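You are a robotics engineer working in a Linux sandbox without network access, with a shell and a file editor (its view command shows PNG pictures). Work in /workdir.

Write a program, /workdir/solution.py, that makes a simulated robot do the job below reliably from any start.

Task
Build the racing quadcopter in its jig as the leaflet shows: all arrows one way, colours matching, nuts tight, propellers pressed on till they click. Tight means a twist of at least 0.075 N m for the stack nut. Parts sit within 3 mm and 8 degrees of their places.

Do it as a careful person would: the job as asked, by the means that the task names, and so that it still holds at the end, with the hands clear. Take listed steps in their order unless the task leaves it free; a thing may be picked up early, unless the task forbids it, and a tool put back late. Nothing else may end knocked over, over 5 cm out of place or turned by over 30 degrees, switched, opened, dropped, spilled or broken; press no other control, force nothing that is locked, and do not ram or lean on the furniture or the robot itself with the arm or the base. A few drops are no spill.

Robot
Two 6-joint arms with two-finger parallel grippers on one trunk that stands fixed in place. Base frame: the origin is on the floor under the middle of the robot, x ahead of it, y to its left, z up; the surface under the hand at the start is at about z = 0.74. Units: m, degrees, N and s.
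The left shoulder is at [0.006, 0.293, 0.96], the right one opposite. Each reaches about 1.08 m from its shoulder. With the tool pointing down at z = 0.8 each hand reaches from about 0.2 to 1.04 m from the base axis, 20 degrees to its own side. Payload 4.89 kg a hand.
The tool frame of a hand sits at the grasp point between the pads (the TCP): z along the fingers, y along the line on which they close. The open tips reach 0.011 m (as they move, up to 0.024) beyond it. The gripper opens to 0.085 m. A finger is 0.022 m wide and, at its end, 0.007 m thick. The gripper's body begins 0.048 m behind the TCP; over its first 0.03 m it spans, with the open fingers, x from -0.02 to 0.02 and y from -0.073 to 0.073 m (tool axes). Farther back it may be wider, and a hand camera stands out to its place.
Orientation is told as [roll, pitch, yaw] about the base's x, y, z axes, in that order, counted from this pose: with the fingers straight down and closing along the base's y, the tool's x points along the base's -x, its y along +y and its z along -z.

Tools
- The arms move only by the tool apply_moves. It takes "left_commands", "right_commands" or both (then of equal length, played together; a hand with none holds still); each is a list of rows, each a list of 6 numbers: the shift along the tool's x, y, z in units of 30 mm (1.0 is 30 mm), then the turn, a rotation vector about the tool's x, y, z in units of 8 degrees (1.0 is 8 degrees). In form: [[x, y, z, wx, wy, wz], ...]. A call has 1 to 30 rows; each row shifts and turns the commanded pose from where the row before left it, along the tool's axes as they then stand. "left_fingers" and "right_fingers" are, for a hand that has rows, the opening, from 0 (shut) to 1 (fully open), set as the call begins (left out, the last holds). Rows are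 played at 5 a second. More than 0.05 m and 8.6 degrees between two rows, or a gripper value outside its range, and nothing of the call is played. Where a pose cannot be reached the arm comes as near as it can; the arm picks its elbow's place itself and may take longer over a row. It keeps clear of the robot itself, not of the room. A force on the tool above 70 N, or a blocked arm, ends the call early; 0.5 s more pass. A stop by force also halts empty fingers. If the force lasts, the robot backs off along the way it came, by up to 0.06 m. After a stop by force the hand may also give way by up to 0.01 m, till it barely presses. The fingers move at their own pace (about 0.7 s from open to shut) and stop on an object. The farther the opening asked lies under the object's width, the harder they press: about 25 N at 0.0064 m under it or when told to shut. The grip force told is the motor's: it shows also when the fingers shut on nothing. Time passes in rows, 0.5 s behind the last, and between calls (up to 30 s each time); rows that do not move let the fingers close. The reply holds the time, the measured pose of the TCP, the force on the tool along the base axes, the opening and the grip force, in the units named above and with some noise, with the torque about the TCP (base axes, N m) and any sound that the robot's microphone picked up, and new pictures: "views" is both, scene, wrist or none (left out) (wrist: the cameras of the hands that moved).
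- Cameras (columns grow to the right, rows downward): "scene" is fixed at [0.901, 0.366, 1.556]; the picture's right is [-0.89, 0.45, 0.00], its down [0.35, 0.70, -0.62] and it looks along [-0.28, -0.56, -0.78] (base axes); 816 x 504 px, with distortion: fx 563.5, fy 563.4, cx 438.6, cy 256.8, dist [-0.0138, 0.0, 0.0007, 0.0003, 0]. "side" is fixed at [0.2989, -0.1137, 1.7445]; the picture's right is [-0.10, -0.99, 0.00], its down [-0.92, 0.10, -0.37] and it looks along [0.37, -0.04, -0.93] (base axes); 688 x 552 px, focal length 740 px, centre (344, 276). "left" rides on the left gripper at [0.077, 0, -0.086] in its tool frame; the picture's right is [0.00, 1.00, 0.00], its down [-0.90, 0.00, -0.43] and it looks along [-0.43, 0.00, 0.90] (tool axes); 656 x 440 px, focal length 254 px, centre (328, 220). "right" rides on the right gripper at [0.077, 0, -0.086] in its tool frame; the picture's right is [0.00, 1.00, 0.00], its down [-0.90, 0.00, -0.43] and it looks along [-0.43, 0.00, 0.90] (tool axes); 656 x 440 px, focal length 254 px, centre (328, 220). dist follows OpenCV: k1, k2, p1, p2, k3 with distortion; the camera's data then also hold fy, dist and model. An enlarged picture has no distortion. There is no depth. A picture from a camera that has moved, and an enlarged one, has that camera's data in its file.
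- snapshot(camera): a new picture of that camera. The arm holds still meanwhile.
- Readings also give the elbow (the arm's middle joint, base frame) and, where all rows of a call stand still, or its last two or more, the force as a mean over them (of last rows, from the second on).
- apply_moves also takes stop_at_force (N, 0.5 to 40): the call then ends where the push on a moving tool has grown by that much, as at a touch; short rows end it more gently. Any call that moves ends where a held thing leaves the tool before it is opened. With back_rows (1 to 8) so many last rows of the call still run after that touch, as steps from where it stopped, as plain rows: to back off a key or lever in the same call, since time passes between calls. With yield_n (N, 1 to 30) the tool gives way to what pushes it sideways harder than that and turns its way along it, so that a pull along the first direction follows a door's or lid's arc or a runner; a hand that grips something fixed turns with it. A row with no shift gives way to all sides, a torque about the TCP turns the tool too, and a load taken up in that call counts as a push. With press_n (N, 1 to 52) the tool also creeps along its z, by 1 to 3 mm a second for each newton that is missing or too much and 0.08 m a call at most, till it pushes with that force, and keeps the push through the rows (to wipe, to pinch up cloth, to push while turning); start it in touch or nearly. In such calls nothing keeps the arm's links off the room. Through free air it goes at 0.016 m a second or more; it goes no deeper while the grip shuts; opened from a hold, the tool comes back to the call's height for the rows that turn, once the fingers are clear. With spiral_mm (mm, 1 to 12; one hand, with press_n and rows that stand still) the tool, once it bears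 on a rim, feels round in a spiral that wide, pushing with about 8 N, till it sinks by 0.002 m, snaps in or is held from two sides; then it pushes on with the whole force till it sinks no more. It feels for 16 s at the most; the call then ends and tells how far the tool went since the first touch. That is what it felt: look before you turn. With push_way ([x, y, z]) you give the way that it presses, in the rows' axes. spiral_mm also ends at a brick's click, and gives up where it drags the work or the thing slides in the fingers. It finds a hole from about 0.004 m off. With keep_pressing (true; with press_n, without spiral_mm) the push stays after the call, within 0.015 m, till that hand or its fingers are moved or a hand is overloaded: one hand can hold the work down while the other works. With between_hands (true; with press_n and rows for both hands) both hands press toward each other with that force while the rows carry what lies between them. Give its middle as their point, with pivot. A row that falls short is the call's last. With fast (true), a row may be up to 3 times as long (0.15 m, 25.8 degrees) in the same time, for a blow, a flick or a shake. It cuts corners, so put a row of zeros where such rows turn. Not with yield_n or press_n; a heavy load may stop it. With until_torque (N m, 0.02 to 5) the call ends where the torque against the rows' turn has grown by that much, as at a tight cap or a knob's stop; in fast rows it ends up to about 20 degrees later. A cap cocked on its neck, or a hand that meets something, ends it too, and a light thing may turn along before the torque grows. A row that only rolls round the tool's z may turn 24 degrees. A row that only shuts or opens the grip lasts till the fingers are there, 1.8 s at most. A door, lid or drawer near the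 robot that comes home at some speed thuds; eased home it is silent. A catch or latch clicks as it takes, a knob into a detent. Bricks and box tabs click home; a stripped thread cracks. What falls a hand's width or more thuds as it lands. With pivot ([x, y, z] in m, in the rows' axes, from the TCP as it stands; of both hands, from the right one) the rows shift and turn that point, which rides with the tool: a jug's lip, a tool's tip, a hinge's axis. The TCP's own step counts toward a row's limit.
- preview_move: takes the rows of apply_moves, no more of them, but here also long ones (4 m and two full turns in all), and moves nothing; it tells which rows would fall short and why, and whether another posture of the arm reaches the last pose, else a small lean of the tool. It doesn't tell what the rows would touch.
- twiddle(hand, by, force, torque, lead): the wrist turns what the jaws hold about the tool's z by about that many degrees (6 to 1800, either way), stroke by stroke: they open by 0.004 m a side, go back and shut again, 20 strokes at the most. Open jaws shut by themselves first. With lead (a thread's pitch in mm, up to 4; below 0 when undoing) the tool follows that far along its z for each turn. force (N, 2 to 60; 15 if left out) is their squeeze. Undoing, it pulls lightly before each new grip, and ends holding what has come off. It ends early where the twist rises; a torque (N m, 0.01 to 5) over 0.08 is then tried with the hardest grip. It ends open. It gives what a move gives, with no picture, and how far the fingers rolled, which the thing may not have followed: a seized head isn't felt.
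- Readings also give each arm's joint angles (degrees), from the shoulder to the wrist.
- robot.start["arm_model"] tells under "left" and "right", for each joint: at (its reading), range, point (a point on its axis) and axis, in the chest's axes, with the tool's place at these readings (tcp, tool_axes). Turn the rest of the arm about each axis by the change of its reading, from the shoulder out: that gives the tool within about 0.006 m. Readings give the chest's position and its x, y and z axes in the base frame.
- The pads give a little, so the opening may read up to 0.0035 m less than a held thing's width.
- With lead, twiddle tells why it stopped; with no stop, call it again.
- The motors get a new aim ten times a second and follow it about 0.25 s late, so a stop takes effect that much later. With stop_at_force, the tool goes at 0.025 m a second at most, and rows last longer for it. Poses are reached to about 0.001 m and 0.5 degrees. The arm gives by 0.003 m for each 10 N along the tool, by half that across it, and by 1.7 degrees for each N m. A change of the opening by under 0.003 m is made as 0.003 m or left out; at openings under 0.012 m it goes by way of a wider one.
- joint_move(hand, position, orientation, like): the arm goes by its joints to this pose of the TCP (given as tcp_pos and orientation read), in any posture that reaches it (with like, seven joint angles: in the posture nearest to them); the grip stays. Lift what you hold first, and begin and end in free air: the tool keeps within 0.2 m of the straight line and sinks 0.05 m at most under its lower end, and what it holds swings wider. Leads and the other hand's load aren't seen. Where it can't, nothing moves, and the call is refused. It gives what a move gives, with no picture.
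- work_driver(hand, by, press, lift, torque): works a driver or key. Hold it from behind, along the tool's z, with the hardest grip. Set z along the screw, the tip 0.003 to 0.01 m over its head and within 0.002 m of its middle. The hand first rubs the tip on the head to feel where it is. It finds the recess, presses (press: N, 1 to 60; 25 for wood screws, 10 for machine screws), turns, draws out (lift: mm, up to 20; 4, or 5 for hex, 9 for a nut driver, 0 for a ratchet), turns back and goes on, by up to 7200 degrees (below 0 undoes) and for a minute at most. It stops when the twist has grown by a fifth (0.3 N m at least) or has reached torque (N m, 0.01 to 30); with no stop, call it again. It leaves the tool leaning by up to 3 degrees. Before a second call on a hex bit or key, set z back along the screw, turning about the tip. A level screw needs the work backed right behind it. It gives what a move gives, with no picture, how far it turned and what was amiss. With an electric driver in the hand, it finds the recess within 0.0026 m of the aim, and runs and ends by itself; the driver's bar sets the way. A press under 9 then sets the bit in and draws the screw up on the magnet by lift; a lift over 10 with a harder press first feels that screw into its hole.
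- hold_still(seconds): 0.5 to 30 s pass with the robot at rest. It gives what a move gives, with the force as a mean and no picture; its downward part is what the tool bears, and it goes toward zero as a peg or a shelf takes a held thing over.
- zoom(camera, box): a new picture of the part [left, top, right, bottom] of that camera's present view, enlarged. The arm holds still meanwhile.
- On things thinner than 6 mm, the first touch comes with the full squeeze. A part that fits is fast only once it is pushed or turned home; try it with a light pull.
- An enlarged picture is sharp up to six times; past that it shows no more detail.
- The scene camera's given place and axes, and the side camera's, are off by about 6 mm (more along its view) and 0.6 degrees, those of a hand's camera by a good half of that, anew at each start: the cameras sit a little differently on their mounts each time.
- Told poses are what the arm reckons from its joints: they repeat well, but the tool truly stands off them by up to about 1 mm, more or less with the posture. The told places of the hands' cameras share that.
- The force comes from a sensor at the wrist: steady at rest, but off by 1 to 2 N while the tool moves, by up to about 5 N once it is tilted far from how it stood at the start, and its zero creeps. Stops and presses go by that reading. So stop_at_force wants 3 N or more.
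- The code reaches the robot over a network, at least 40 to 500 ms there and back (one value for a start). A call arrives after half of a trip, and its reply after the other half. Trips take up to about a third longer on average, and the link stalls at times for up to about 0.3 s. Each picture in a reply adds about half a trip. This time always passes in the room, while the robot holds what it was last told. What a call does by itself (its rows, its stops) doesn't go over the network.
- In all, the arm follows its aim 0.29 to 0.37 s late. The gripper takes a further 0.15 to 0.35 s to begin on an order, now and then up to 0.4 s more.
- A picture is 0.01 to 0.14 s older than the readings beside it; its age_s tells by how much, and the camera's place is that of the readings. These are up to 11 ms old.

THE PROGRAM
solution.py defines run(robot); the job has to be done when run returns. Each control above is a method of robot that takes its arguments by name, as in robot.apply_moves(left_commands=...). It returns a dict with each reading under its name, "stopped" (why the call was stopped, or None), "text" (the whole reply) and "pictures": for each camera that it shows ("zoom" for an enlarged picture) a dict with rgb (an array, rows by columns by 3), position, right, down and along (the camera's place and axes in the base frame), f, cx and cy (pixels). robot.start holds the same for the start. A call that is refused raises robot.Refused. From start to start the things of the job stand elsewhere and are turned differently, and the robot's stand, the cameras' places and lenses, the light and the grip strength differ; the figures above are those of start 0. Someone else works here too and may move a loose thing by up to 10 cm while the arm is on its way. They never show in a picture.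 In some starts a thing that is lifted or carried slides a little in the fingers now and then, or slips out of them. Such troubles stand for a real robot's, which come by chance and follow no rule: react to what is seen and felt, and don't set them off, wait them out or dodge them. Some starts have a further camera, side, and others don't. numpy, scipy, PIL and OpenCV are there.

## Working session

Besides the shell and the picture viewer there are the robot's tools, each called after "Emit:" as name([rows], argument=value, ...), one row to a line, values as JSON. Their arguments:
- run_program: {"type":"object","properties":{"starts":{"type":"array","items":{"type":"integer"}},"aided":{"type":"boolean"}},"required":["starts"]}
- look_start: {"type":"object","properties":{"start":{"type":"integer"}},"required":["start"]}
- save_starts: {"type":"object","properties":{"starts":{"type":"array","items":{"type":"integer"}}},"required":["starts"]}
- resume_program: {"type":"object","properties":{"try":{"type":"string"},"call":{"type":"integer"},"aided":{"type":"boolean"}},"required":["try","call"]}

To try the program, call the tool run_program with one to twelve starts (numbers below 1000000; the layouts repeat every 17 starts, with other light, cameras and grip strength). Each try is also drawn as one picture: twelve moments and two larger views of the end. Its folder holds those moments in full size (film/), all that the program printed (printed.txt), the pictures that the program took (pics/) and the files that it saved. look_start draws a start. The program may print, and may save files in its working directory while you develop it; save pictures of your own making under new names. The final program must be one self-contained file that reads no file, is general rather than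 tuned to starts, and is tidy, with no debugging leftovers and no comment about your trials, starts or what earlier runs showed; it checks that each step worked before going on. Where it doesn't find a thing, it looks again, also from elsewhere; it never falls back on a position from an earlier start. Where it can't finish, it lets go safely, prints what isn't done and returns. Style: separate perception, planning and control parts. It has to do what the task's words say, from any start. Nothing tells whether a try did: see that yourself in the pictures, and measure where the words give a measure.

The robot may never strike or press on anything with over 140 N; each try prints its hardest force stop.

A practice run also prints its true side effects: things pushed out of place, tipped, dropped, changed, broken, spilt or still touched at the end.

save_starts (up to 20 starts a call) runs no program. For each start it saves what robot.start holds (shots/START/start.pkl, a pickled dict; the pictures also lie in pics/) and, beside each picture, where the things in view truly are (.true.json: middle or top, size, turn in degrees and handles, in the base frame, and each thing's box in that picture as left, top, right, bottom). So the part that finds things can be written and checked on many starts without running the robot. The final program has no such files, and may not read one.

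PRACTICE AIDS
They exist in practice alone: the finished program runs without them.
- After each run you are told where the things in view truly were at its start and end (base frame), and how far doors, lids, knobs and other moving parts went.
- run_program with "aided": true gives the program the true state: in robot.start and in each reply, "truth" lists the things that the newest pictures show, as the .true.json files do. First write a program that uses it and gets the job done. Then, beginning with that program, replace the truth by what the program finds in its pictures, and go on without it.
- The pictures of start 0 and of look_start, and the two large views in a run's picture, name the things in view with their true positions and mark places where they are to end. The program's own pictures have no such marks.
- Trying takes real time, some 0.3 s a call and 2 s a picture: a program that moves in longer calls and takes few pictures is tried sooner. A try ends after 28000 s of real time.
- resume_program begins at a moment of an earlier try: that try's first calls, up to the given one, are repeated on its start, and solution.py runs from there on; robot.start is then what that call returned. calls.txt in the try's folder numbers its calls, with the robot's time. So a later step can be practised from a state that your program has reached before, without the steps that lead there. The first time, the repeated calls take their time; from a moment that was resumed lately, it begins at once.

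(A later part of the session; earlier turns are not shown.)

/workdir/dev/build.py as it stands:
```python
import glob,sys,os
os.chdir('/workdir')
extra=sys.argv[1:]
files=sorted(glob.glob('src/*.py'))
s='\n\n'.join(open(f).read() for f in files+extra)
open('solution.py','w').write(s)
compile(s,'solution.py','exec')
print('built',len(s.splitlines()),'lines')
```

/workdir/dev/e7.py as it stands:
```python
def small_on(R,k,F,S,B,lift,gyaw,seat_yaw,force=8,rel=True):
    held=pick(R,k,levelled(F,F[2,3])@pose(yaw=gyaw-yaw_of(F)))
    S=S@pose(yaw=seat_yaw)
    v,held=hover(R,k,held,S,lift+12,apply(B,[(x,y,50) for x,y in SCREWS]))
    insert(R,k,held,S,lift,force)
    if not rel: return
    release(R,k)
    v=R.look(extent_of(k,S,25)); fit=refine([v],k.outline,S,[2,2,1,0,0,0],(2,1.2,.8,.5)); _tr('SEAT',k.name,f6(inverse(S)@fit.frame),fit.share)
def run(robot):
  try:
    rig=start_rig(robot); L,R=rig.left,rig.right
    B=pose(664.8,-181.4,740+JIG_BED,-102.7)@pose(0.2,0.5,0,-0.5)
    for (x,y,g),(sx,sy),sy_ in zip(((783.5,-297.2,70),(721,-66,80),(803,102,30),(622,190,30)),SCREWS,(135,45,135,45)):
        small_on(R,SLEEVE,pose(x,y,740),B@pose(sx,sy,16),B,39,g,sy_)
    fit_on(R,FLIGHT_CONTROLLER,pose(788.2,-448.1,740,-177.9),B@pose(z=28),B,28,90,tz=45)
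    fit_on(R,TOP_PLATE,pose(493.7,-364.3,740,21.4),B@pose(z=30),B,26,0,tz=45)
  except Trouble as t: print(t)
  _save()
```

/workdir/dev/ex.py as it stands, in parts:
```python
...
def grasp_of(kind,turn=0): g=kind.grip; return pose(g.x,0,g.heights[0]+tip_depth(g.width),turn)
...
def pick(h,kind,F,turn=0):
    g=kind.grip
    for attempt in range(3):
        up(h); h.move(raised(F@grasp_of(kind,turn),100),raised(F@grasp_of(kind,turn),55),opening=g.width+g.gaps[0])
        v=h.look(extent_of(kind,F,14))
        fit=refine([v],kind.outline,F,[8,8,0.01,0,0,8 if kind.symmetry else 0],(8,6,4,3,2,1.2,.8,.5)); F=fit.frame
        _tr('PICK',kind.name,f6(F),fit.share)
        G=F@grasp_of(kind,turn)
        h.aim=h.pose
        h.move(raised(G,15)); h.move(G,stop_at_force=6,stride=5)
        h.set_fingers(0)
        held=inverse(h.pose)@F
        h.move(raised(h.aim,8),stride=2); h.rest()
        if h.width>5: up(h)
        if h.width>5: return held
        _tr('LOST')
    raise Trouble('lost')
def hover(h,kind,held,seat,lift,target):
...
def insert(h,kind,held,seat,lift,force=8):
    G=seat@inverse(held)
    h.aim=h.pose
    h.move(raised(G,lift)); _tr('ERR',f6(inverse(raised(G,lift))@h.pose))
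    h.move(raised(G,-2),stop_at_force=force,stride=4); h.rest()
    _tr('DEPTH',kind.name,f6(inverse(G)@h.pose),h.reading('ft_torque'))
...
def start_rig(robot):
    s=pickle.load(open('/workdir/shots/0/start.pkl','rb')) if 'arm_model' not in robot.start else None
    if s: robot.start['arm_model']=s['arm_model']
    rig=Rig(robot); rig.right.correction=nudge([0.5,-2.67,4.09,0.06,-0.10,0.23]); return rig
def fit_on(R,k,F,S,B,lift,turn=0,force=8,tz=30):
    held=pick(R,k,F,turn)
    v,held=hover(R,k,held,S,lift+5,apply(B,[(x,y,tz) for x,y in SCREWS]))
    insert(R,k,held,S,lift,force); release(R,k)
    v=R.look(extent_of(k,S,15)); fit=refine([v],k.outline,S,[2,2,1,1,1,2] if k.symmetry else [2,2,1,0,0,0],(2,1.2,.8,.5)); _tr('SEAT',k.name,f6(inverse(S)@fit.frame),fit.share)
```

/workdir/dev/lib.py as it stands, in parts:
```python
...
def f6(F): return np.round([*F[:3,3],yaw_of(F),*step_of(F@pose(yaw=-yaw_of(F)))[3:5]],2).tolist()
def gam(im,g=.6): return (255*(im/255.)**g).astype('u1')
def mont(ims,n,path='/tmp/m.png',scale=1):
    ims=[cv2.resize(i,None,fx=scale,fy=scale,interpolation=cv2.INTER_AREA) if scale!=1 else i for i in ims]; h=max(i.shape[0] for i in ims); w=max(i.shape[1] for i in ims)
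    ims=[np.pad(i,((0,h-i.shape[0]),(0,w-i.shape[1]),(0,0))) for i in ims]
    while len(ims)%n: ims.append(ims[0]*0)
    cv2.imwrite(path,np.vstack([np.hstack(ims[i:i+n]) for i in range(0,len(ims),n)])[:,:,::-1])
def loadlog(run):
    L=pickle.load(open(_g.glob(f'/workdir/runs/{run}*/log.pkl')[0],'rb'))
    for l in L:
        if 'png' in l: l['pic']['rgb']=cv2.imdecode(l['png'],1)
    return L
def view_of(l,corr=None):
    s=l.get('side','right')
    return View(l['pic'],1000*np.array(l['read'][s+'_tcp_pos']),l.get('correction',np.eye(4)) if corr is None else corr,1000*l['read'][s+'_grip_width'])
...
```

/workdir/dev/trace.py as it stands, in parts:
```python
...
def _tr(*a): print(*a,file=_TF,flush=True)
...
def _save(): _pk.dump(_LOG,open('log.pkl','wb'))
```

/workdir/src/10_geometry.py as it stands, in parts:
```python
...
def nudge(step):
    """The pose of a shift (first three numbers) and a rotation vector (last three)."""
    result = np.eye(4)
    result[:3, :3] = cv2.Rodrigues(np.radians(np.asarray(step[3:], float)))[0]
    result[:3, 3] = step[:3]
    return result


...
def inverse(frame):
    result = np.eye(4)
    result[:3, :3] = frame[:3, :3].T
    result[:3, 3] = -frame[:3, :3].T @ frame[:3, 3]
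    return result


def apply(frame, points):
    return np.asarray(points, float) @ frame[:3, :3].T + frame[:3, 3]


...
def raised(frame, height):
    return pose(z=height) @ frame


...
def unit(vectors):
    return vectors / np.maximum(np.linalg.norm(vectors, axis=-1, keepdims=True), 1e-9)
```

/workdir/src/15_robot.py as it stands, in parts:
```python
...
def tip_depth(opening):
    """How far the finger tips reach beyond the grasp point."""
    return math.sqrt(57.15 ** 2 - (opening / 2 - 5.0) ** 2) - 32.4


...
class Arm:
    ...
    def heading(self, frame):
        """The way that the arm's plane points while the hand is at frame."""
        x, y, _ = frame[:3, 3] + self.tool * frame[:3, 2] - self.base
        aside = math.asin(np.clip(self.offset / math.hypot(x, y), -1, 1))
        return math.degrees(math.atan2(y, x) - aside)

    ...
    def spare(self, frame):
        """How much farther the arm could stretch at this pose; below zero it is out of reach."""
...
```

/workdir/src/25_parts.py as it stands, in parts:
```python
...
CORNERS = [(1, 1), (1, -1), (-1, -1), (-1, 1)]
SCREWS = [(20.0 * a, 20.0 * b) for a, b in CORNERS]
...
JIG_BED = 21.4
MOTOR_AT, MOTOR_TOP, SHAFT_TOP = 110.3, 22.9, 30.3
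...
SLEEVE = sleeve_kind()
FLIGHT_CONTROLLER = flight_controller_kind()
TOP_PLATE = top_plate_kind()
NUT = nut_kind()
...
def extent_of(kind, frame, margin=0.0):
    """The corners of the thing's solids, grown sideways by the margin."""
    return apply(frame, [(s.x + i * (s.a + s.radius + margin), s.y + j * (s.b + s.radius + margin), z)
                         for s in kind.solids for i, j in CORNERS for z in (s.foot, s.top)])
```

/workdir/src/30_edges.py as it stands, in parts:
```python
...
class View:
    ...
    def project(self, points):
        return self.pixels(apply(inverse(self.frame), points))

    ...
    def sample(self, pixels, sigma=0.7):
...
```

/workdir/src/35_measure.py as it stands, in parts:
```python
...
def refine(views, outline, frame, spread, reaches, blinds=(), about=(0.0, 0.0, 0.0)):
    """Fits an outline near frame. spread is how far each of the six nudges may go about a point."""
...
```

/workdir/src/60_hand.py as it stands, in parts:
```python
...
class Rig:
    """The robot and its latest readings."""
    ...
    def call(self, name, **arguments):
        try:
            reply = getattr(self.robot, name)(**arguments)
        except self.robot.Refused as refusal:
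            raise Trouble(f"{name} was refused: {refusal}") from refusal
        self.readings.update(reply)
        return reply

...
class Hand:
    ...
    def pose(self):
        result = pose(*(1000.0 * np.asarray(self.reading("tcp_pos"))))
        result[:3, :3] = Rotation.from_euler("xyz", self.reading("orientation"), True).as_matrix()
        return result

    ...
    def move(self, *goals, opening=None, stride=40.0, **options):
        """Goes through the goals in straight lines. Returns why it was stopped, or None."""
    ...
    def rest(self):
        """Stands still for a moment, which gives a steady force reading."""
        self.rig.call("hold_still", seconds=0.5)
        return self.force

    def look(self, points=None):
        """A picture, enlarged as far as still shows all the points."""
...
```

Emit:
resume_program(try="011_start0", call=130)

```text
start 0: the program ran to its end; ended at 254 s after 46 calls; force stops 0; side effects: none; picture: runs/013_start0/film.png
truly, at the start (base frame, m): bottom plate middle [0.818, -0.085, 0.766], turned -101.0 degrees; motor arm middle [0.456, -0.094, 0.755], turned 73.0 degrees; spacer sleeve middle [0.622, 0.19, 0.746], turned -41.0 degrees; motor arm middle [0.688, 0.129, 0.755], turned -86.0 degrees; spacer sleeve middle [0.783, -0.298, 0.746], turned 159.0 degrees; motor arm middle [0.815, 0.016, 0.755], turned 11.0 degrees; spacer sleeve middle [0.721, -0.066, 0.746], turned -89.0 degrees; motor arm middle [0.613, -0.024, 0.755], turned -8.0 degrees; spacer sleeve middle [0.803, 0.102, 0.746], turned -28.0 degrees; speed controller middle [0.745, -0.362, 0.744], turned -91.0 degrees; flight controller middle [0.788, -0.449, 0.746], turned -178.0 degrees; top plate middle [0.493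, -0.365, 0.747], turned 21.0 degrees; push-on propeller middle [0.617, -0.438, 0.746], turned 162.0 degrees; stack nut middle [0.688, -0.591, 0.746], turned -9.0 degrees; push-on propeller middle [0.532, -0.556, 0.746], turned 167.0 degrees; stack nut middle [0.543, -0.186, 0.746], turned -10.0 degrees
truly, at the end (base frame, m): bottom plate middle [0.664, -0.183, 0.788], turned -103.0 degrees; motor arm middle [0.699, -0.235, 0.78], turned -57.0 degrees; spacer sleeve middle [0.622, 0.19, 0.746], turned -41.0 degrees; motor arm middle [0.719, -0.148, 0.78], turned 32.0 degrees; spacer sleeve middle [0.783, -0.298, 0.746], turned 159.0 degrees; motor arm middle [0.815, 0.017, 0.755], turned 11.0 degrees; spacer sleeve middle [0.721, -0.066, 0.746], turned -89.0 degrees; motor arm middle [0.612, -0.215, 0.78], turned -147.0 degrees; spacer sleeve middle [0.803, 0.102, 0.746], turned -28.0 degrees; speed controller middle [0.664, -0.181, 0.774], turned -103.0 degrees; flight controller middle [0.788, -0.449, 0.746], turned -178.0 degrees; top plate middle [0.493, -0.365, 0.747], turned 21.0 degrees; push-on propeller middle [0.724, -0.274, 0.795], turned 122.0 degrees; stack nut middle [0.688, -0.591, 0.746], turned -9.0 degrees; push-on propeller middle [0.573, -0.241, 0.795], turned 32.0 degrees; stack nut middle [0.543, -0.186, 0.746], turned -10.0 degrees
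```

```bash
cd /workdir; cat runs/013_start0/trace.txt | grep -E "^[A-Z]|stopped|press|heard|hold" | cut -c1-290
```

```text
PICK red propeller [617.41, -437.79, 740.0, 71.75, 0.0, 0.0] 0.9797297297297297
  #8 t=200.4 hold_ r 0 {'seconds': 0.5} p=[617.4, -438.4, 775.3] o=[-0.3, 0.2, 71.7] F=[-0.1, 0.4, 0.1] w=15.9 g=24.5
HELD red propeller [0.28, 0.01, -27.16, -0.08, 1.1, -0.07] change [-0.3, 0.03, 0.04, -0.14, 0.8, 0.13] 0.9057971014492754 [0.16 0.04 0.2  0.44 0.2  0.05]
TARGET [-0.27, 0.61, 0.07, 0.25, 0.0, 0.0] 0.5659340659340659 [0.1  0.17 0.18 0.   0.   0.14]
ERR [-0.29, 0.42, -0.52, 0.27, -0.1, 0.23]
  #13 t=206.8 apply r 3 {'stop_at_force': 4} p=[723.1, -274.3, 816.6] o=[-1.2, 0.2, 32.3] F=[0.2, -0.6, 1.9] w=15.9 g=25.3 stopped in row 3 (right hand): the force on the tool changed by as much as was asked; the commanded pose now l
  #14 t=207.9 hold_ r 0 {'seconds': 0.5} p=[723.0, -274.3, 816.6] o=[-1.2, 0.3, 32.4] F=[0.0, -0.6, 1.0] w=15.9 g=24.5
DEPTH red propeller [-0.07, 0.34, 2.18, 0.27, -0.1, 0.23] [0.08, -0.01, 0.0]
  #15 t=209.6 apply r 5 {'press_n': 6} p=[723.3, -274.3, 816.4] o=[-1.2, 0.2, 32.3] F=[-1.3, -0.8, 7.0] w=15.9 g=25.2
PRESS 6 [0.19, 0.19, 1.98, 0.17, -0.1, 0.13]
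  #16 t=211.4 apply r 5 {'press_n': 10} p=[723.7, -274.4, 816.4] o=[-1.3, 0.2, 32.3] F=[-1.9, -0.7, 9.1] w=15.9 g=24.8
PRESS 10 [0.47, -0.11, 1.97, 0.17, -0.2, 0.13]
  #17 t=213.1 apply r 5 {'press_n': 14} p=[723.9, -274.6, 816.2] o=[-1.4, 0.1, 32.3] F=[-1.5, -1.8, 14.9] w=15.9 g=25.0
PRESS 14 [0.54, -0.38, 1.77, 0.17, -0.3, 0.03]
  #18 t=214.9 apply r 5 {'press_n': 18} p=[724.0, -274.3, 814.7] o=[-1.3, 0.1, 32.4] F=[-2.9, 0.1, 17.8] w=15.9 g=24.7 heard: snap
PRESS 18 [0.78, -0.15, 0.27, 0.27, -0.2, 0.03]
  #19 t=216.7 apply r 5 {'press_n': 22} p=[723.8, -274.6, 812.4] o=[-1.2, -0.1, 32.4] F=[-1.9, 0.7, 21.7] w=15.9 g=24.6
PRESS 22 [0.46, -0.26, -2.03, 0.27, -0.1, -0.17]
  #20 t=218.4 apply r 5 {'press_n': 28} p=[723.9, -274.7, 812.3] o=[-1.0, 0.0, 32.4] F=[-6.1, 1.6, 27.4] w=15.9 g=25.4
PRESS 28 [0.49, -0.39, -2.13, 0.27, 0.1, -0.07]
  #21 t=219.5 hold_ r 0 {'seconds': 0.5} p=[723.9, -274.7, 812.3] o=[-1.0, 0.0, 32.4] F=[-5.4, 1.6, 27.6] w=15.9 g=24.9
  #23 t=221.9 hold_ r 0 {'seconds': 0.5} p=[723.9, -274.7, 812.3] o=[-1.1, -0.1, 32.4] F=[-1.8, 0.9, 22.8] w=15.9 g=24.6
PULL [0.49, -0.39, -2.13, 0.27, 0.0, -0.17] [-1.8  0.9 22.8]
SEAT red propeller [0.44, -0.1, 1.35, 0.39, 0.98, 0.57] 0.8918918918918919
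PICK blue propeller [531.78, -555.81, 740.0, 76.44, 0.0, 0.0] 0.9594594594594594
  #33 t=235.7 hold_ r 0 {'seconds': 0.5} p=[532.1, -555.2, 776.0] o=[-0.2, -0.1, 76.7] F=[-0.3, 0.0, 0.5] w=15.9 g=24.5
HELD blue propeller [-0.62, -0.15, -27.93, -0.23, -0.57, 0.19] change [-0.14, -0.27, -0.13, 0.02, -0.77, 0.09] 0.8978102189781022 [0.16 0.04 0.2  0.47 0.2  0.05]
TARGET [-0.06, 0.81, 0.05, 0.34, 0.0, 0.0] 0.483695652173913 [0.1  0.2  0.17 0.   0.   0.19]
ERR [0.62, 0.97, 0.51, -0.07, -0.27, -0.21]
  #38 t=244.0 apply r 3 {'stop_at_force': 4} p=[573.4, -240.9, 817.3] o=[0.3, -0.3, -57.7] F=[-0.2, 0.6, 1.6] w=15.9 g=24.5 stopped in row 3 (right hand): the force on the tool changed by as much as was asked; the commanded pose now l
  #39 t=245.0 hold_ r 0 {'seconds': 0.5} p=[573.4, -240.9, 817.3] o=[0.3, -0.4, -57.7] F=[-0.4, 0.6, 1.3] w=15.9 g=24.6
DEPTH blue propeller [0.6, 1.12, 2.1, -0.07, -0.27, -0.21] [-0.08, -0.04, 0.0]
  #40 t=247.4 apply r 8 {'press_n': 22} p=[573.7, -241.1, 812.1] o=[0.3, -0.4, -57.7] F=[-4.9, 0.1, 18.8] w=15.9 g=24.9 heard: snap
PRESS [0.91, 1.22, -3.1, -0.07, -0.27, -0.21]
  #41 t=248.4 hold_ r 0 {'seconds': 0.5} p=[573.7, -241.1, 812.1] o=[0.3, -0.4, -57.7] F=[-4.7, -0.3, 19.2] w=15.9 g=24.7
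  #43 t=250.9 hold_ r 0 {'seconds': 0.5} p=[573.7, -241.1, 812.1] o=[0.3, -0.4, -57.7] F=[-3.3, 0.5, 11.4] w=15.9 g=25.0
PULL [0.91, 1.22, -3.1, -0.07, -0.27, -0.21] [-3.3  0.5 11.4]
SEAT blue propeller [0.64, 0.83, 1.01, 0.07, -0.68, -0.29] 0.9121621621621622
```

```bash
cd /workdir
python3 - <<'EOF'
s=open('/workdir/dev/e7.py').read()
s=s[:s.index('def run(robot)')]+'''
def run(robot):
  try:
    rig=start_rig(robot); L,R=rig.left,rig.right
    B=pose(664.8,-181.4,740+JIG_BED,-102.7)@pose(0.2,0.5,0,-0.5)
    for (x,y,g),(sx,sy),sy_ in zip(((783.5,-297.2,70),(721,-66,80),(803,102,30),(622,190,30)),SCREWS,(135,45,135,45)):
        small_on(R,SLEEVE,pose(x,y,740),B@pose(sx,sy,16.4),B,39,g,sy_)
    fit_on(R,FLIGHT_CONTROLLER,pose(788.2,-448.1,740,-177.9),B@pose(z=28.7),B,28,90,tz=45)
    fit_on(R,TOP_PLATE,pose(493.7,-364.3,740,21.4),B@pose(z=30.7),B,26,0,tz=45)
  except Trouble as t: print(t)
  _save()
'''
open('/workdir/dev/e9.py','w').write(s)
s=open('/workdir/dev/ex.py').read().replace('z=870','z=850').replace('880-','856-').replace("raised(F@grasp_of(kind,turn),100)","raised(F@grasp_of(kind,turn),85)")
open('/workdir/dev/ex.py','w').write(s)
EOF
python3 dev/build.py dev/trace.py dev/ex.py dev/e9.py
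```

```text
built 820 lines
```

Emit:
resume_program(try="011_start0", call=130)

```text
start 0: the program ran to its end; ended at 325 s after 96 calls; force stops 0; side effects: none; picture: runs/014_start0/film.png
truly, at the start (base frame, m): bottom plate middle [0.818, -0.085, 0.766], turned -101.0 degrees; motor arm middle [0.456, -0.094, 0.755], turned 73.0 degrees; spacer sleeve middle [0.622, 0.19, 0.746], turned -41.0 degrees; motor arm middle [0.688, 0.129, 0.755], turned -86.0 degrees; spacer sleeve middle [0.783, -0.298, 0.746], turned 159.0 degrees; motor arm middle [0.815, 0.016, 0.755], turned 11.0 degrees; spacer sleeve middle [0.721, -0.066, 0.746], turned -89.0 degrees; motor arm middle [0.613, -0.024, 0.755], turned -8.0 degrees; spacer sleeve middle [0.803, 0.102, 0.746], turned -28.0 degrees; speed controller middle [0.745, -0.362, 0.744], turned -91.0 degrees; flight controller middle [0.788, -0.449, 0.746], turned -178.0 degrees; top plate middle [0.493, -0.365, 0.747], turned 21.0 degrees; push-on propeller middle [0.617, -0.438, 0.746], turned 162.0 degrees; stack nut middle [0.688, -0.591, 0.746], turned -9.0 degrees; push-on propeller middle [0.532, -0.556, 0.746], turned 167.0 degrees; stack nut middle [0.543, -0.186, 0.746], turned -10.0 degrees
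truly, at the end (base frame, m): bottom plate middle [0.664, -0.184, 0.788], turned -103.0 degrees; motor arm middle [0.699, -0.235, 0.78], turned -58.0 degrees; spacer sleeve middle [0.689, -0.167, 0.784], turned -128.0 degrees; motor arm middle [0.719, -0.148, 0.78], turned 32.0 degrees; spacer sleeve middle [0.68, -0.206, 0.784], turned 122.0 degrees; motor arm middle [0.815, 0.017, 0.755], turned 11.0 degrees; spacer sleeve middle [0.641, -0.197, 0.784], turned 133.0 degrees; motor arm middle [0.612, -0.216, 0.78], turned -147.0 degrees; spacer sleeve middle [0.651, -0.157, 0.784], turned -28.0 degrees; speed controller middle [0.665, -0.182, 0.774], turned -103.0 degrees; flight controller middle [0.665, -0.182, 0.796], turned -103.0 degrees; top plate middle [0.665, -0.182, 0.799], turned -103.0 degrees; push-on propeller middle [0.617, -0.438, 0.746], turned 162.0 degrees; stack nut middle [0.688, -0.591, 0.746], turned -9.0 degrees; push-on propeller middle [0.532, -0.556, 0.746], turned 167.0 degrees; stack nut middle [0.543, -0.186, 0.746], turned -10.0 degrees
```

```bash
cd /workdir; cat runs/014_start0/trace.txt | grep -E "^(HELD|DEPTH|SEAT|LOST)|left the|heard" | cut -c1-200; tail -1 runs/014_start0/calls.txt
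```

```text
HELD spacer sleeve [-0.35, -0.14, -28.12, -0.0, -0.1, -0.0] change [-0.05, 0.24, -0.02, -0.0, 0.0, -0.0] 1.0 [0.22 0.04 0.27 0.   0.   0.  ]
DEPTH spacer sleeve [0.26, 0.4, 0.08, 0.1, 0.1, 0.0] [-0.01, -0.02, 0.0]
SEAT spacer sleeve [-0.1, 0.37, 0.47, 0.0, 0.0, 0.0] 0.6666666666666666
HELD spacer sleeve [0.05, -0.11, -27.96, -0.2, 0.1, 0.3] change [-0.04, -0.64, -0.06, 0.0, -0.0, 0.0] 0.9433962264150944 [0.2  0.04 0.26 0.   0.   0.  ]
DEPTH spacer sleeve [-0.23, 0.1, 0.04, -0.0, -0.1, 0.0] [-0.12, 0.09, 0.0]
SEAT spacer sleeve [-0.18, 0.21, 0.24, 0.0, 0.0, 0.0] 0.6538461538461539
HELD spacer sleeve [-0.05, -0.14, -27.54, 0.1, -0.2, 0.0] change [-0.04, -0.3, -0.04, -0.0, 0.0, 0.0] 0.9811320754716981 [0.22 0.04 0.27 0.   0.   0.  ]
DEPTH spacer sleeve [0.43, -0.14, -1.14, 0.2, 0.2, -0.2] [-0.09, -0.03, 0.0]
SEAT spacer sleeve [-0.26, -0.16, 0.36, 0.0, 0.0, 0.0] 0.7307692307692307
HELD spacer sleeve [-0.43, -0.18, -28.05, 0.0, 0.2, 0.3] change [0.04, -0.57, -0.05, -0.0, -0.0, 0.0] 0.9259259259259259 [0.21 0.04 0.26 0.   0.   0.  ]
DEPTH spacer sleeve [-0.34, 0.01, 0.25, 0.1, 0.4, 0.0] [-0.09, -0.01, 0.0]
SEAT spacer sleeve [-0.43, 0.18, 0.46, 0.0, 0.0, 0.0] 0.7564102564102564
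HELD flight controller [0.26, -0.14, -27.62, -89.8, 0.03, -0.31] change [0.76, -0.0, -0.12, -0.03, 0.11, 0.23] 0.9668874172185431 [0.03 0.06 0.09 0.1  0.26 0.18]
DEPTH flight controller [0.12, 0.06, -0.32, -0.1, -0.07, -0.11] [0.05, 0.08, 0.0]
SEAT flight controller [0.08, 0.01, -0.01, -0.08, 0.08, 0.05] 0.8908296943231441
HELD top plate [0.62, 0.06, -25.69, -0.1, -0.1, -0.85] change [0.07, -0.07, -0.09, 0.17, -0.19, -0.75] 0.1807909604519774 [0.26 0.11 0.28 0.39 0.36 0.3 ]
DEPTH top plate [0.35, 0.31, 3.31, 0.0, -0.1, -0.25] [-0.05, -0.08, 0.0]
SEAT top plate [0.13, -0.01, 0.15, 0.15, 0.23, 0.03] 0.7647058823529411
226 324.8 s zoom
```

```bash
cd /workdir; python3 - <<'EOF'
exec(open('/workdir/dev/lib.py').read())
L=loadlog('014'); print(len(L))
mont([gam(l['pic']['rgb'],.7) for l in [L[1],L[2],L[13],L[15],L[16],L[17]]],3,scale=.8)
EOF
tail -22 runs/014_start0/trace.txt | cut -c1-200
```

```text
18
SEAT flight controller [0.08, 0.01, -0.01, -0.08, 0.08, 0.05] 0.8908296943231441
  #81 t=304.7 apply r 8 {'right_fingers': 0.753} p=[494.1, -364.6, 822.1] o=[-0.4, -0.2, 21.2] F=[-0.7, 0.1, 0.6] w=63.9 g=0.1
  #82 pic15 right f=947.2
PICK top plate [493.13, -364.73, 740.0, 21.43, 0.0, 0.0] 1.0
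  #83 t=306.0 apply r 2  p=[492.3, -364.8, 780.9] o=[-0.1, 0.1, 21.7] F=[0.3, 0.8, 0.4] w=63.9 g=0.0
  #84 t=307.3 apply r 3 {'stop_at_force': 6} p=[492.8, -365.0, 765.5] o=[-0.1, 0.1, 21.7] F=[-0.1, 0.9, 1.1] w=63.9 g=0.0
  #85 t=309.3 apply r 4 {'right_fingers': 0.0} p=[492.7, -365.0, 765.6] o=[-0.1, 0.1, 21.7] F=[-0.2, 0.8, 1.0] w=54.0 g=24.2
  #86 t=310.8 apply r 4  p=[492.5, -365.0, 773.5] o=[-0.1, 0.1, 21.7] F=[-0.7, 0.7, 0.6] w=54.0 g=24.6
  #87 t=311.9 hold_ r 0 {'seconds': 0.5} p=[492.5, -365.0, 773.5] o=[-0.1, 0.1, 21.7] F=[-0.7, 0.6, 0.4] w=54.0 g=25.0
  #88 t=313.1 apply r 2  p=[492.5, -364.8, 848.9] o=[-0.1, 0.1, 21.7] F=[-0.7, 1.0, -0.7] w=54.0 g=25.0
  #89 t=317.2 apply r 17  p=[664.8, -180.1, 848.6] o=[-0.2, 0.3, -102.5] F=[-0.2, 0.3, 1.2] w=54.0 g=25.5
  #90 pic16 right f=882.9
HELD top plate [0.62, 0.06, -25.69, -0.1, -0.1, -0.85] change [0.07, -0.07, -0.09, 0.17, -0.19, -0.75] 0.1807909604519774 [0.26 0.11 0.28 0.39 0.36 0.3 ]
  #91 t=318.3 apply r 1  p=[665.0, -182.2, 844.1] o=[-0.1, 0.8, -103.0] F=[-0.3, -0.3, 0.4] w=54.0 g=24.9
ERR [0.77, -0.02, 0.32, 0.1, -0.2, -0.05]
  #92 t=320.6 apply r 7 {'stop_at_force': 8} p=[665.4, -181.9, 821.1] o=[0.0, 0.6, -103.0] F=[0.0, 0.4, 0.8] w=54.0 g=25.5 stopped in row 7 (right hand): the force on the tool changed by as much as wa
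  #93 t=321.6 hold_ r 0 {'seconds': 0.5} p=[665.4, -181.9, 821.1] o=[0.0, 0.6, -103.1] F=[-0.5, 0.3, 0.7] w=54.0 g=24.5
DEPTH top plate [0.35, 0.31, 3.31, 0.0, -0.1, -0.25] [-0.05, -0.08, 0.0]
  #94 t=323.6 apply r 4 {'right_fingers': 0.718} p=[665.4, -181.9, 821.2] o=[0.0, 0.6, -103.1] F=[-0.7, 0.3, 0.8] w=60.9 g=0.0
  #95 t=324.8 apply r 2  p=[664.7, -182.0, 881.0] o=[0.1, 0.6, -103.1] F=[0.1, 0.2, 0.7] w=60.9 g=0.0
  #96 pic17 right f=956.2
SEAT top plate [0.13, -0.01, 0.15, 0.15, 0.23, 0.03] 0.7647058823529411
```

View /tmp/m.png

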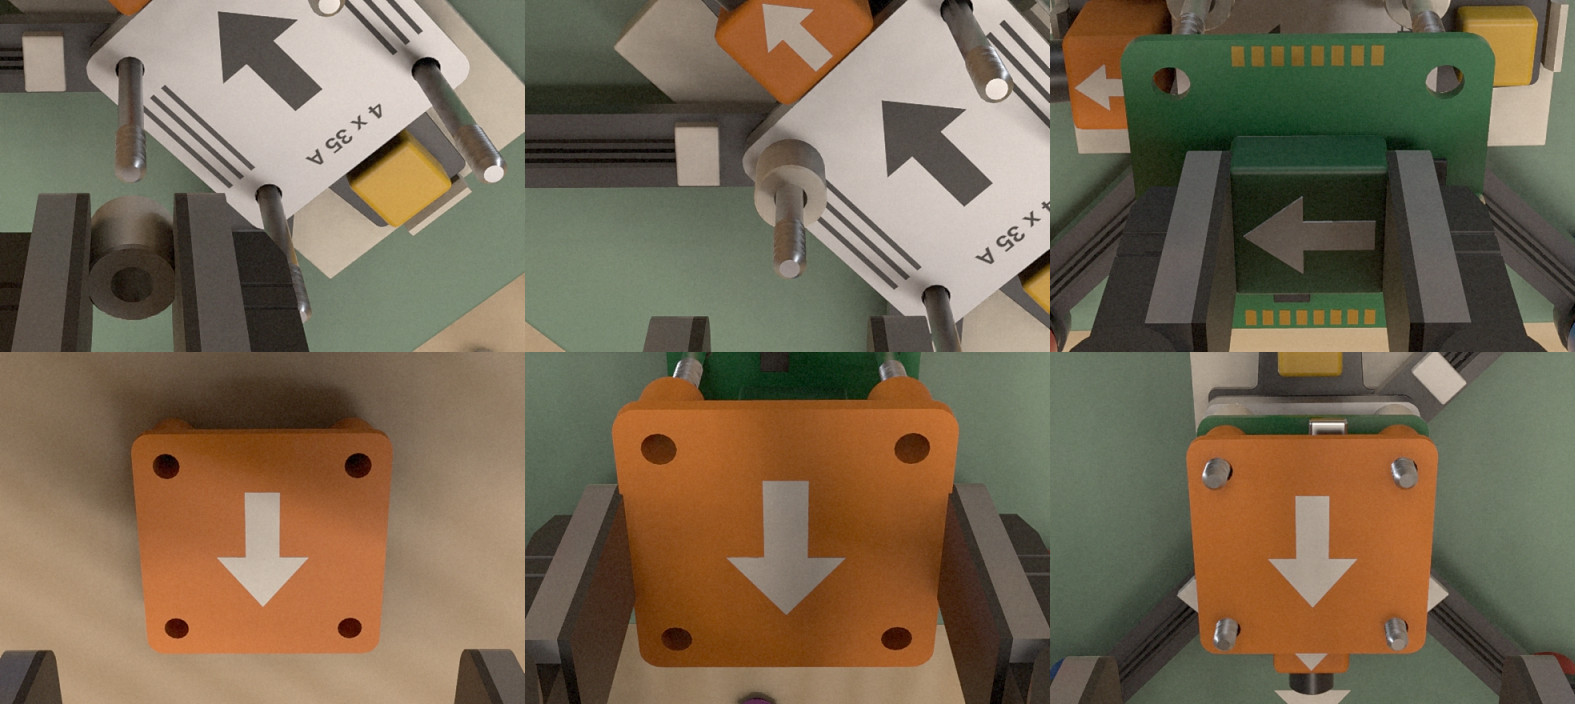

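```bash
cd /workdir; python3 - <<'EOF'
exec(open('/workdir/dev/lib.py').read())
L=loadlog('014'); v=view_of(L[16])
fit=refine([v],TOP_PLATE.outline,v.hand@pose(0.6,0,-25.7),[3,1,5,1,5,1],(6,5,4,3,2,1.2,.8,.5,.4),about=(0,0,13)); print(f6(inverse(v.hand)@fit.frame),fit.share,fit.deviation)
EOF
cat > dev/e10.py <<'EOF'
def run(robot):
  try:
    rig=start_rig(robot); L,R=rig.left,rig.right
    B=pose(664.8,-181.4,740+JIG_BED,-102.7)@pose(0.2,0.5,0,-0.5)
    k=NUT
    for i,((x,y,g),(sx,sy),sy_) in enumerate(zip(((544,-186,80),(688,-591,0)),SCREWS,(135,45))):
        held=pick(R,k,pose(x,y,740,g)); S=B@pose(sx,sy,46,sy_)
        v,held=hover(R,k,held,S,19,apply(B,[(x,y,50) for x,y in SCREWS]))
        insert(R,k,held,S,9,4); G=S@inverse(held)
        for j in range(4):
            r=rig.call('twiddle',hand='right',by=(360,720)[i],force=15,torque=0.085,lead=0.8); _tr('TW',f6(inverse(G)@R.pose),{a:b for a,b in r.items() if not a.startswith(('left','right','chest','text'))}); _tr(r['text'][-500:] if j==0 else '')
            R.look(extent_of(k,S,25))
            if r['stopped']: break
        R.aim=R.pose
        R.move(raised(R.pose,40)); v=R.look(extent_of(k,S,25)); fit=refine([v],k.outline,S,[.3,.3,3,0,0,0],(4,3,2,1.2,.8,.5)); _tr('SEAT',k.name,f6(inverse(S)@fit.frame),fit.share)
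  except Trouble as t: print(t)
  _save()
EOF
python3 dev/build.py dev/trace.py dev/ex.py dev/e10.py
```

```text
[0.26, -0.08, -29.26, -0.02, 0.09, -0.04] 1.0 [0.07 0.02 0.09 0.12 0.09 0.07]
built 818 lines
```

Emit:
resume_program(try="014_start0", call=226)

```text
start 0: the program ran to its end; ended at 636 s after 44 calls; force stops 0; side effects: none; picture: runs/015_start0/film.png
truly, at the start (base frame, m): bottom plate middle [0.818, -0.085, 0.766], turned -101.0 degrees; motor arm middle [0.456, -0.094, 0.755], turned 73.0 degrees; spacer sleeve middle [0.622, 0.19, 0.746], turned -41.0 degrees; motor arm middle [0.688, 0.129, 0.755], turned -86.0 degrees; spacer sleeve middle [0.783, -0.298, 0.746], turned 159.0 degrees; motor arm middle [0.815, 0.016, 0.755], turned 11.0 degrees; spacer sleeve middle [0.721, -0.066, 0.746], turned -89.0 degrees; motor arm middle [0.613, -0.024, 0.755], turned -8.0 degrees; spacer sleeve middle [0.803, 0.102, 0.746], turned -28.0 degrees; speed controller middle [0.745, -0.362, 0.744], turned -91.0 degrees; flight controller middle [0.788, -0.449, 0.746], turned -178.0 degrees; top plate middle [0.493, -0.365, 0.747], turned 21.0 degrees; push-on propeller middle [0.617, -0.438, 0.746], turned 162.0 degrees; stack nut middle [0.688, -0.591, 0.746], turned -9.0 degrees; push-on propeller middle [0.532, -0.556, 0.746], turned 167.0 degrees; stack nut middle [0.543, -0.186, 0.746], turned -10.0 degrees
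truly, at the end (base frame, m): bottom plate middle [0.664, -0.183, 0.788], turned -103.0 degrees; motor arm middle [0.697, -0.235, 0.78], turned -59.0 degrees; spacer sleeve middle [0.689, -0.166, 0.784], turned -129.0 degrees; motor arm middle [0.718, -0.148, 0.78], turned 31.0 degrees; spacer sleeve middle [0.679, -0.205, 0.784], turned 94.0 degrees; motor arm middle [0.815, 0.017, 0.755], turned 11.0 degrees; spacer sleeve middle [0.64, -0.195, 0.784], turned 132.0 degrees; motor arm middle [0.611, -0.215, 0.78], turned -147.0 degrees; spacer sleeve middle [0.65, -0.157, 0.784], turned -27.0 degrees; speed controller middle [0.664, -0.181, 0.774], turned -104.0 degrees; flight controller middle [0.664, -0.181, 0.796], turned -103.0 degrees; top plate middle [0.664, -0.181, 0.799], turned -103.0 degrees; push-on propeller middle [0.617, -0.438, 0.746], turned 162.0 degrees; stack nut middle [0.64, -0.196, 0.814], turned -61.0 degrees; stack nut middle [0.679, -0.205, 0.816], turned -58.0 degrees; push-on propeller middle [0.688, -0.509, 0.746], turned 11.0 degrees
```

```bash
cd /workdir; cat runs/015_start0/trace.txt | grep -v "^  #.*pic" | cut -c1-420 | tail -60
```

```text
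right_mean force: [-1.41, 1.04, -0.2]
right_ft_torque: [-0.11, -0.19, -0.01]
right_grip_width: 0.0243
right_grasp_force: 0.1
right_joint angles: [7.1, 32.1, 0.0, 94.4, 126.6, 89.7, 155.4]
right_elbow: [0.2841, -0.385, 1.3201]
chest position: [0.0002, -0.0, 0.9601]
chest axes: [[1.0, 0.0, 0.0], [0.0, 1.0, 0.0], [0.0, 0.0, 1.0]]
fingers rolled: 360.0
strokes: 3
  #16 t=393.9 twidd r 0 {'hand': 'right', 'by': 360, 'force': 15, 'torque': 0.085, 'lead': 0.8} p=[679.9, -205.6, 844.2] o=[0.1, 0.1, -148.1] F=[-0.1, 0.0, 0.1] w=24.3 g=0.1 fingers rolled: 360.0 strokes: 3
TW [0.31, 0.13, 3.79, -179.7, -0.1, -0.0] {'stopped': None, 'time': 393.9, 'fingers rolled': 360.0, 'strokes': 3, 'pictures': {}}

  #18 t=423.1 twidd r 0 {'hand': 'right', 'by': 360, 'force': 15, 'torque': 0.085, 'lead': 0.8} p=[680.1, -205.7, 843.1] o=[0.2, -0.2, -148.0] F=[-0.5, 0.1, 1.2] w=24.3 g=0.0 fingers rolled: 360.0 strokes: 3
TW [0.42, -0.06, 2.69, -179.6, -0.2, 0.3] {'stopped': None, 'time': 423.1, 'fingers rolled': 360.0, 'strokes': 3, 'pictures': {}}

  #20 t=452.2 twidd r 0 {'hand': 'right', 'by': 360, 'force': 15, 'torque': 0.085, 'lead': 0.8} p=[680.2, -205.6, 842.3] o=[0.3, -0.4, -148.1] F=[-0.2, 0.3, 0.3] w=24.3 g=0.1 fingers rolled: 360.0 strokes: 3
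TW [0.56, -0.03, 1.89, -179.7, -0.3, 0.5] {'stopped': None, 'time': 452.2, 'fingers rolled': 360.0, 'strokes': 3, 'pictures': {}}

  #22 t=453.3 apply r 1  p=[680.2, -205.5, 882.0] o=[0.3, -0.3, -148.1] F=[-0.5, 1.0, 1.0] w=24.3 g=0.2
SEAT stack nut [0.09, 0.18, 1.01, 0.0, 0.0, 0.0] 0.8026315789473685
  #24 t=458.2 apply r 20 {'right_fingers': 0.326} p=[688.6, -591.5, 822.5] o=[0.4, 0.0, 0.0] F=[-0.1, 0.6, 0.4] w=27.6 g=0.2
PICK stack nut [687.7, -591.03, 740.0, 0.0, 0.0, 0.0] 0.7894736842105263
  #26 t=459.3 apply r 1  p=[688.4, -590.9, 783.9] o=[-0.1, 0.1, -0.1] F=[0.1, 0.0, 0.8] w=27.6 g=0.1
  #27 t=460.7 apply r 3 {'stop_at_force': 6} p=[687.8, -590.9, 769.1] o=[-0.1, 0.0, -0.1] F=[-1.0, 0.4, 0.8] w=27.6 g=0.0
  #28 t=462.6 apply r 4 {'right_fingers': 0.0} p=[687.8, -590.9, 769.1] o=[-0.1, 0.0, -0.1] F=[-1.2, 0.6, 0.8] w=15.6 g=24.8
  #29 t=464.2 apply r 4  p=[687.8, -590.8, 777.0] o=[-0.1, 0.0, -0.1] F=[-0.5, 0.9, -1.2] w=15.6 g=25.0
  #30 t=465.2 hold_ r 0 {'seconds': 0.5} p=[687.8, -590.9, 777.0] o=[-0.1, 0.0, -0.1] F=[-0.4, 1.0, -1.0] w=15.6 g=24.9
  #31 t=466.4 apply r 2  p=[687.3, -590.5, 849.7] o=[-0.1, 0.0, -0.1] F=[-1.0, 0.4, 0.4] w=15.6 g=24.9
  #32 t=469.4 apply r 11  p=[641.0, -195.8, 853.8] o=[-0.3, -0.1, -58.3] F=[-0.2, 0.5, 0.4] w=15.6 g=24.8
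HELD stack nut [-0.13, -0.1, -29.1, 0.1, 0.1, -0.0] change [-0.04, -0.02, 0.0, -0.0, -0.0, -0.0] 0.9655172413793104 [0.2  0.05 0.24 0.   0.   0.  ]
  #34 t=470.5 apply r 1  p=[641.5, -197.3, 845.5] o=[-0.3, 0.0, -58.2] F=[-0.5, 0.3, 1.2] w=15.6 g=24.9
ERR [0.61, -0.26, 0.0, 0.1, -0.2, -0.0]
  #35 t=471.7 apply r 3 {'stop_at_force': 4} p=[641.3, -197.0, 841.1] o=[-0.2, -0.1, -58.2] F=[-0.6, 0.6, 1.1] w=15.6 g=24.4 stopped in row 3 (right hand): the force on the tool changed by as much as was asked; the commanded pose now l
  #36 t=472.8 hold_ r 0 {'seconds': 0.5} p=[641.3, -197.0, 841.1] o=[-0.2, -0.1, -58.2] F=[-0.1, 0.7, 0.9] w=15.6 g=24.8
DEPTH stack nut [0.25, -0.28, 4.6, 0.1, -0.1, -0.1] [-0.08, -0.03, 0.0]
  #37 t=523.6 twidd r 0 {'hand': 'right', 'by': 720, 'force': 15, 'torque': 0.085, 'lead': 0.8} p=[640.6, -196.5, 840.1] o=[-0.2, 0.0, -57.9] F=[-0.2, 0.9, 0.4] w=24.9 g=0.1 fingers rolled: 720.0 strokes: 5
TW [-0.55, -0.61, 3.6, 0.4, -0.1, -0.0] {'stopped': None, 'time': 523.6, 'fingers rolled': 720.0, 'strokes': 5, 'pictures': {}}
0189, 0.3951, 1.377]
right_tcp_pos: [0.6406, -0.1965, 0.8401]
right_orientation: [-0.2, 0.0, -57.9]
right_contact_force: [-0.2, 0.9, 0.4]
right_mean force: [-0.23, 1.05, 0.24]
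right_ft_torque: [-0.13, -0.04, -0.02]
right_grip_width: 0.0249
right_grasp_force: 0.1
right_joint angles: [8.7, 29.0, 0.0, 100.5, 129.3, 90.1, 66.5]
right_elbow: [0.2631, -0.3821, 1.3319]
chest position: [0.0002, -0.0, 0.9601]
chest axes: [[1.0, 0.0, 0.0], [0.0, 1.0, 0.0], [0.0, 0.0, 1.0]]
fingers rolled: 720.0
strokes: 5
  #39 t=575.1 twidd r 0 {'hand': 'right', 'by': 720, 'force': 15, 'torque': 0.085, 'lead': 0.8} p=[641.5, -196.0, 838.6] o=[-0.9, 0.6, -58.0] F=[-0.9, 0.7, 0.4] w=24.9 g=0.1 fingers rolled: 720.0 strokes: 5
TW [-0.5, 0.42, 2.1, 0.31, -0.8, 0.6] {'stopped': None, 'time': 575.1, 'fingers rolled': 720.0, 'strokes': 5, 'pictures': {}}

  #41 t=635.0 twidd r 0 {'hand': 'right', 'by': 720, 'force': 15, 'torque': 0.085, 'lead': 0.8} p=[642.0, -195.5, 837.8] o=[-0.7, 0.6, 5.0] F=[-0.5, 0.4, 0.6] w=24.9 g=0.1 fingers rolled: 664.0 strokes: 6 stopped: the twist at the wrist rose to the torque asked for
TW [-0.66, 1.11, 1.3, 63.3, -0.75, -0.36] {'stopped': 'the twist at the wrist rose to the torque asked for', 'time': 635.0, 'fingers rolled': 664.0, 'strokes': 6, 'pictures': {}}

  #43 t=636.0 apply r 1  p=[641.8, -195.3, 877.9] o=[-0.7, 0.6, 5.0] F=[-1.2, 0.8, 0.0] w=24.9 g=0.1
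SEAT stack nut [-0.41, 0.07, -1.33, 0.0, 0.0, 0.0] 0.7631578947368421
```

```bash
cd /workdir
cat > dev/e11.py <<'EOF'
def viewpoint(hand,target,yaw,height,lean=0.0):
    P=pose(*target,yaw)@nudge([0,0,0,0,lean,0])@pose(-0.25*height+76.75,0,height-86.4)
    back=unit(np.append(hand.arm.base[:2]-P[:2,3],0))
    for i in range(40):
        if hand.arm.spare(P)>10: break
        P[:3,3]+=10*back
    return P
def tile(x,y,a,b): return [(x+i*a,y+j*b,740) for i,j in CORNERS]
def run(robot):
    t0=_tm.time()
    rig=Rig(robot); L,R=rig.left,rig.right
    PL,PR=pose(380,560,1080),pose(380,-560,1080)
    for h in (L,R): h.move(raised(h.aim,max(0,1030-h.aim[2,3])))
    L.move(PL); views=[]
    for x,y in ((430,-520),(670,-520),(910,-520),(910,-180),(670,-180),(430,-180)):
        R.move(viewpoint(R,(x,y,740),0,370)); views.append(R.look(tile(x,y,135,195)))
    X,Y=np.meshgrid(np.arange(540,800,3.),np.arange(-360,0,3.)); v=views[4]
    c=v.sample(v.project(np.stack([X,Y,X*0+749],-1)),1.4); T=np.median(views[1].rgb.reshape(-1,3),0)
    m=(np.log((c[...,0]+5)/(c[...,1]+5))-np.log(T[0]/T[1])<-0.25)&(np.log((c[...,2]+5)/(c[...,1]+5))-np.log(T[2]/T[1])<0.45)
    m=cv2.morphologyEx(m.astype('u1'),cv2.MORPH_OPEN,np.ones((5,5)))>0
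    J=(X[m].mean(),Y[m].mean(),755); print(np.round(J))
    def calib(h):
        hd=h.arm.heading(pose(*J))
        for yaw,lean in ((-140,0),(-70,-20),(0,15),(70,-20),(140,0)):
            h.move(viewpoint(h,J,hd+yaw,240,lean)); h.look(tile(J[0],J[1],105,105))
    calib(R)
    R.move(pose(J[0],J[1],800,-100),opening=40); R.rest(); R.move(pose(J[0],J[1],790,-100)); R.move(pose(J[0],J[1],776,-100),stop_at_force=4,stride=2); R.rest()
    print('touch',R.pose[2,3]-tip_depth(R.width),R.force)
    R.move(raised(R.pose,200),PR,opening=85)
    for x,y in ((430,160),(670,160),(910,160)):
        L.move(viewpoint(L,(x,y,740),0,370)); L.look(tile(x,y,135,195))
    L.move(viewpoint(L,J,0,370)); calib(L)
    _save(); print('real',round(_tm.time()-t0))
EOF
python3 dev/build.py dev/trace.py dev/e11.py
```

```text
built 783 lines
```

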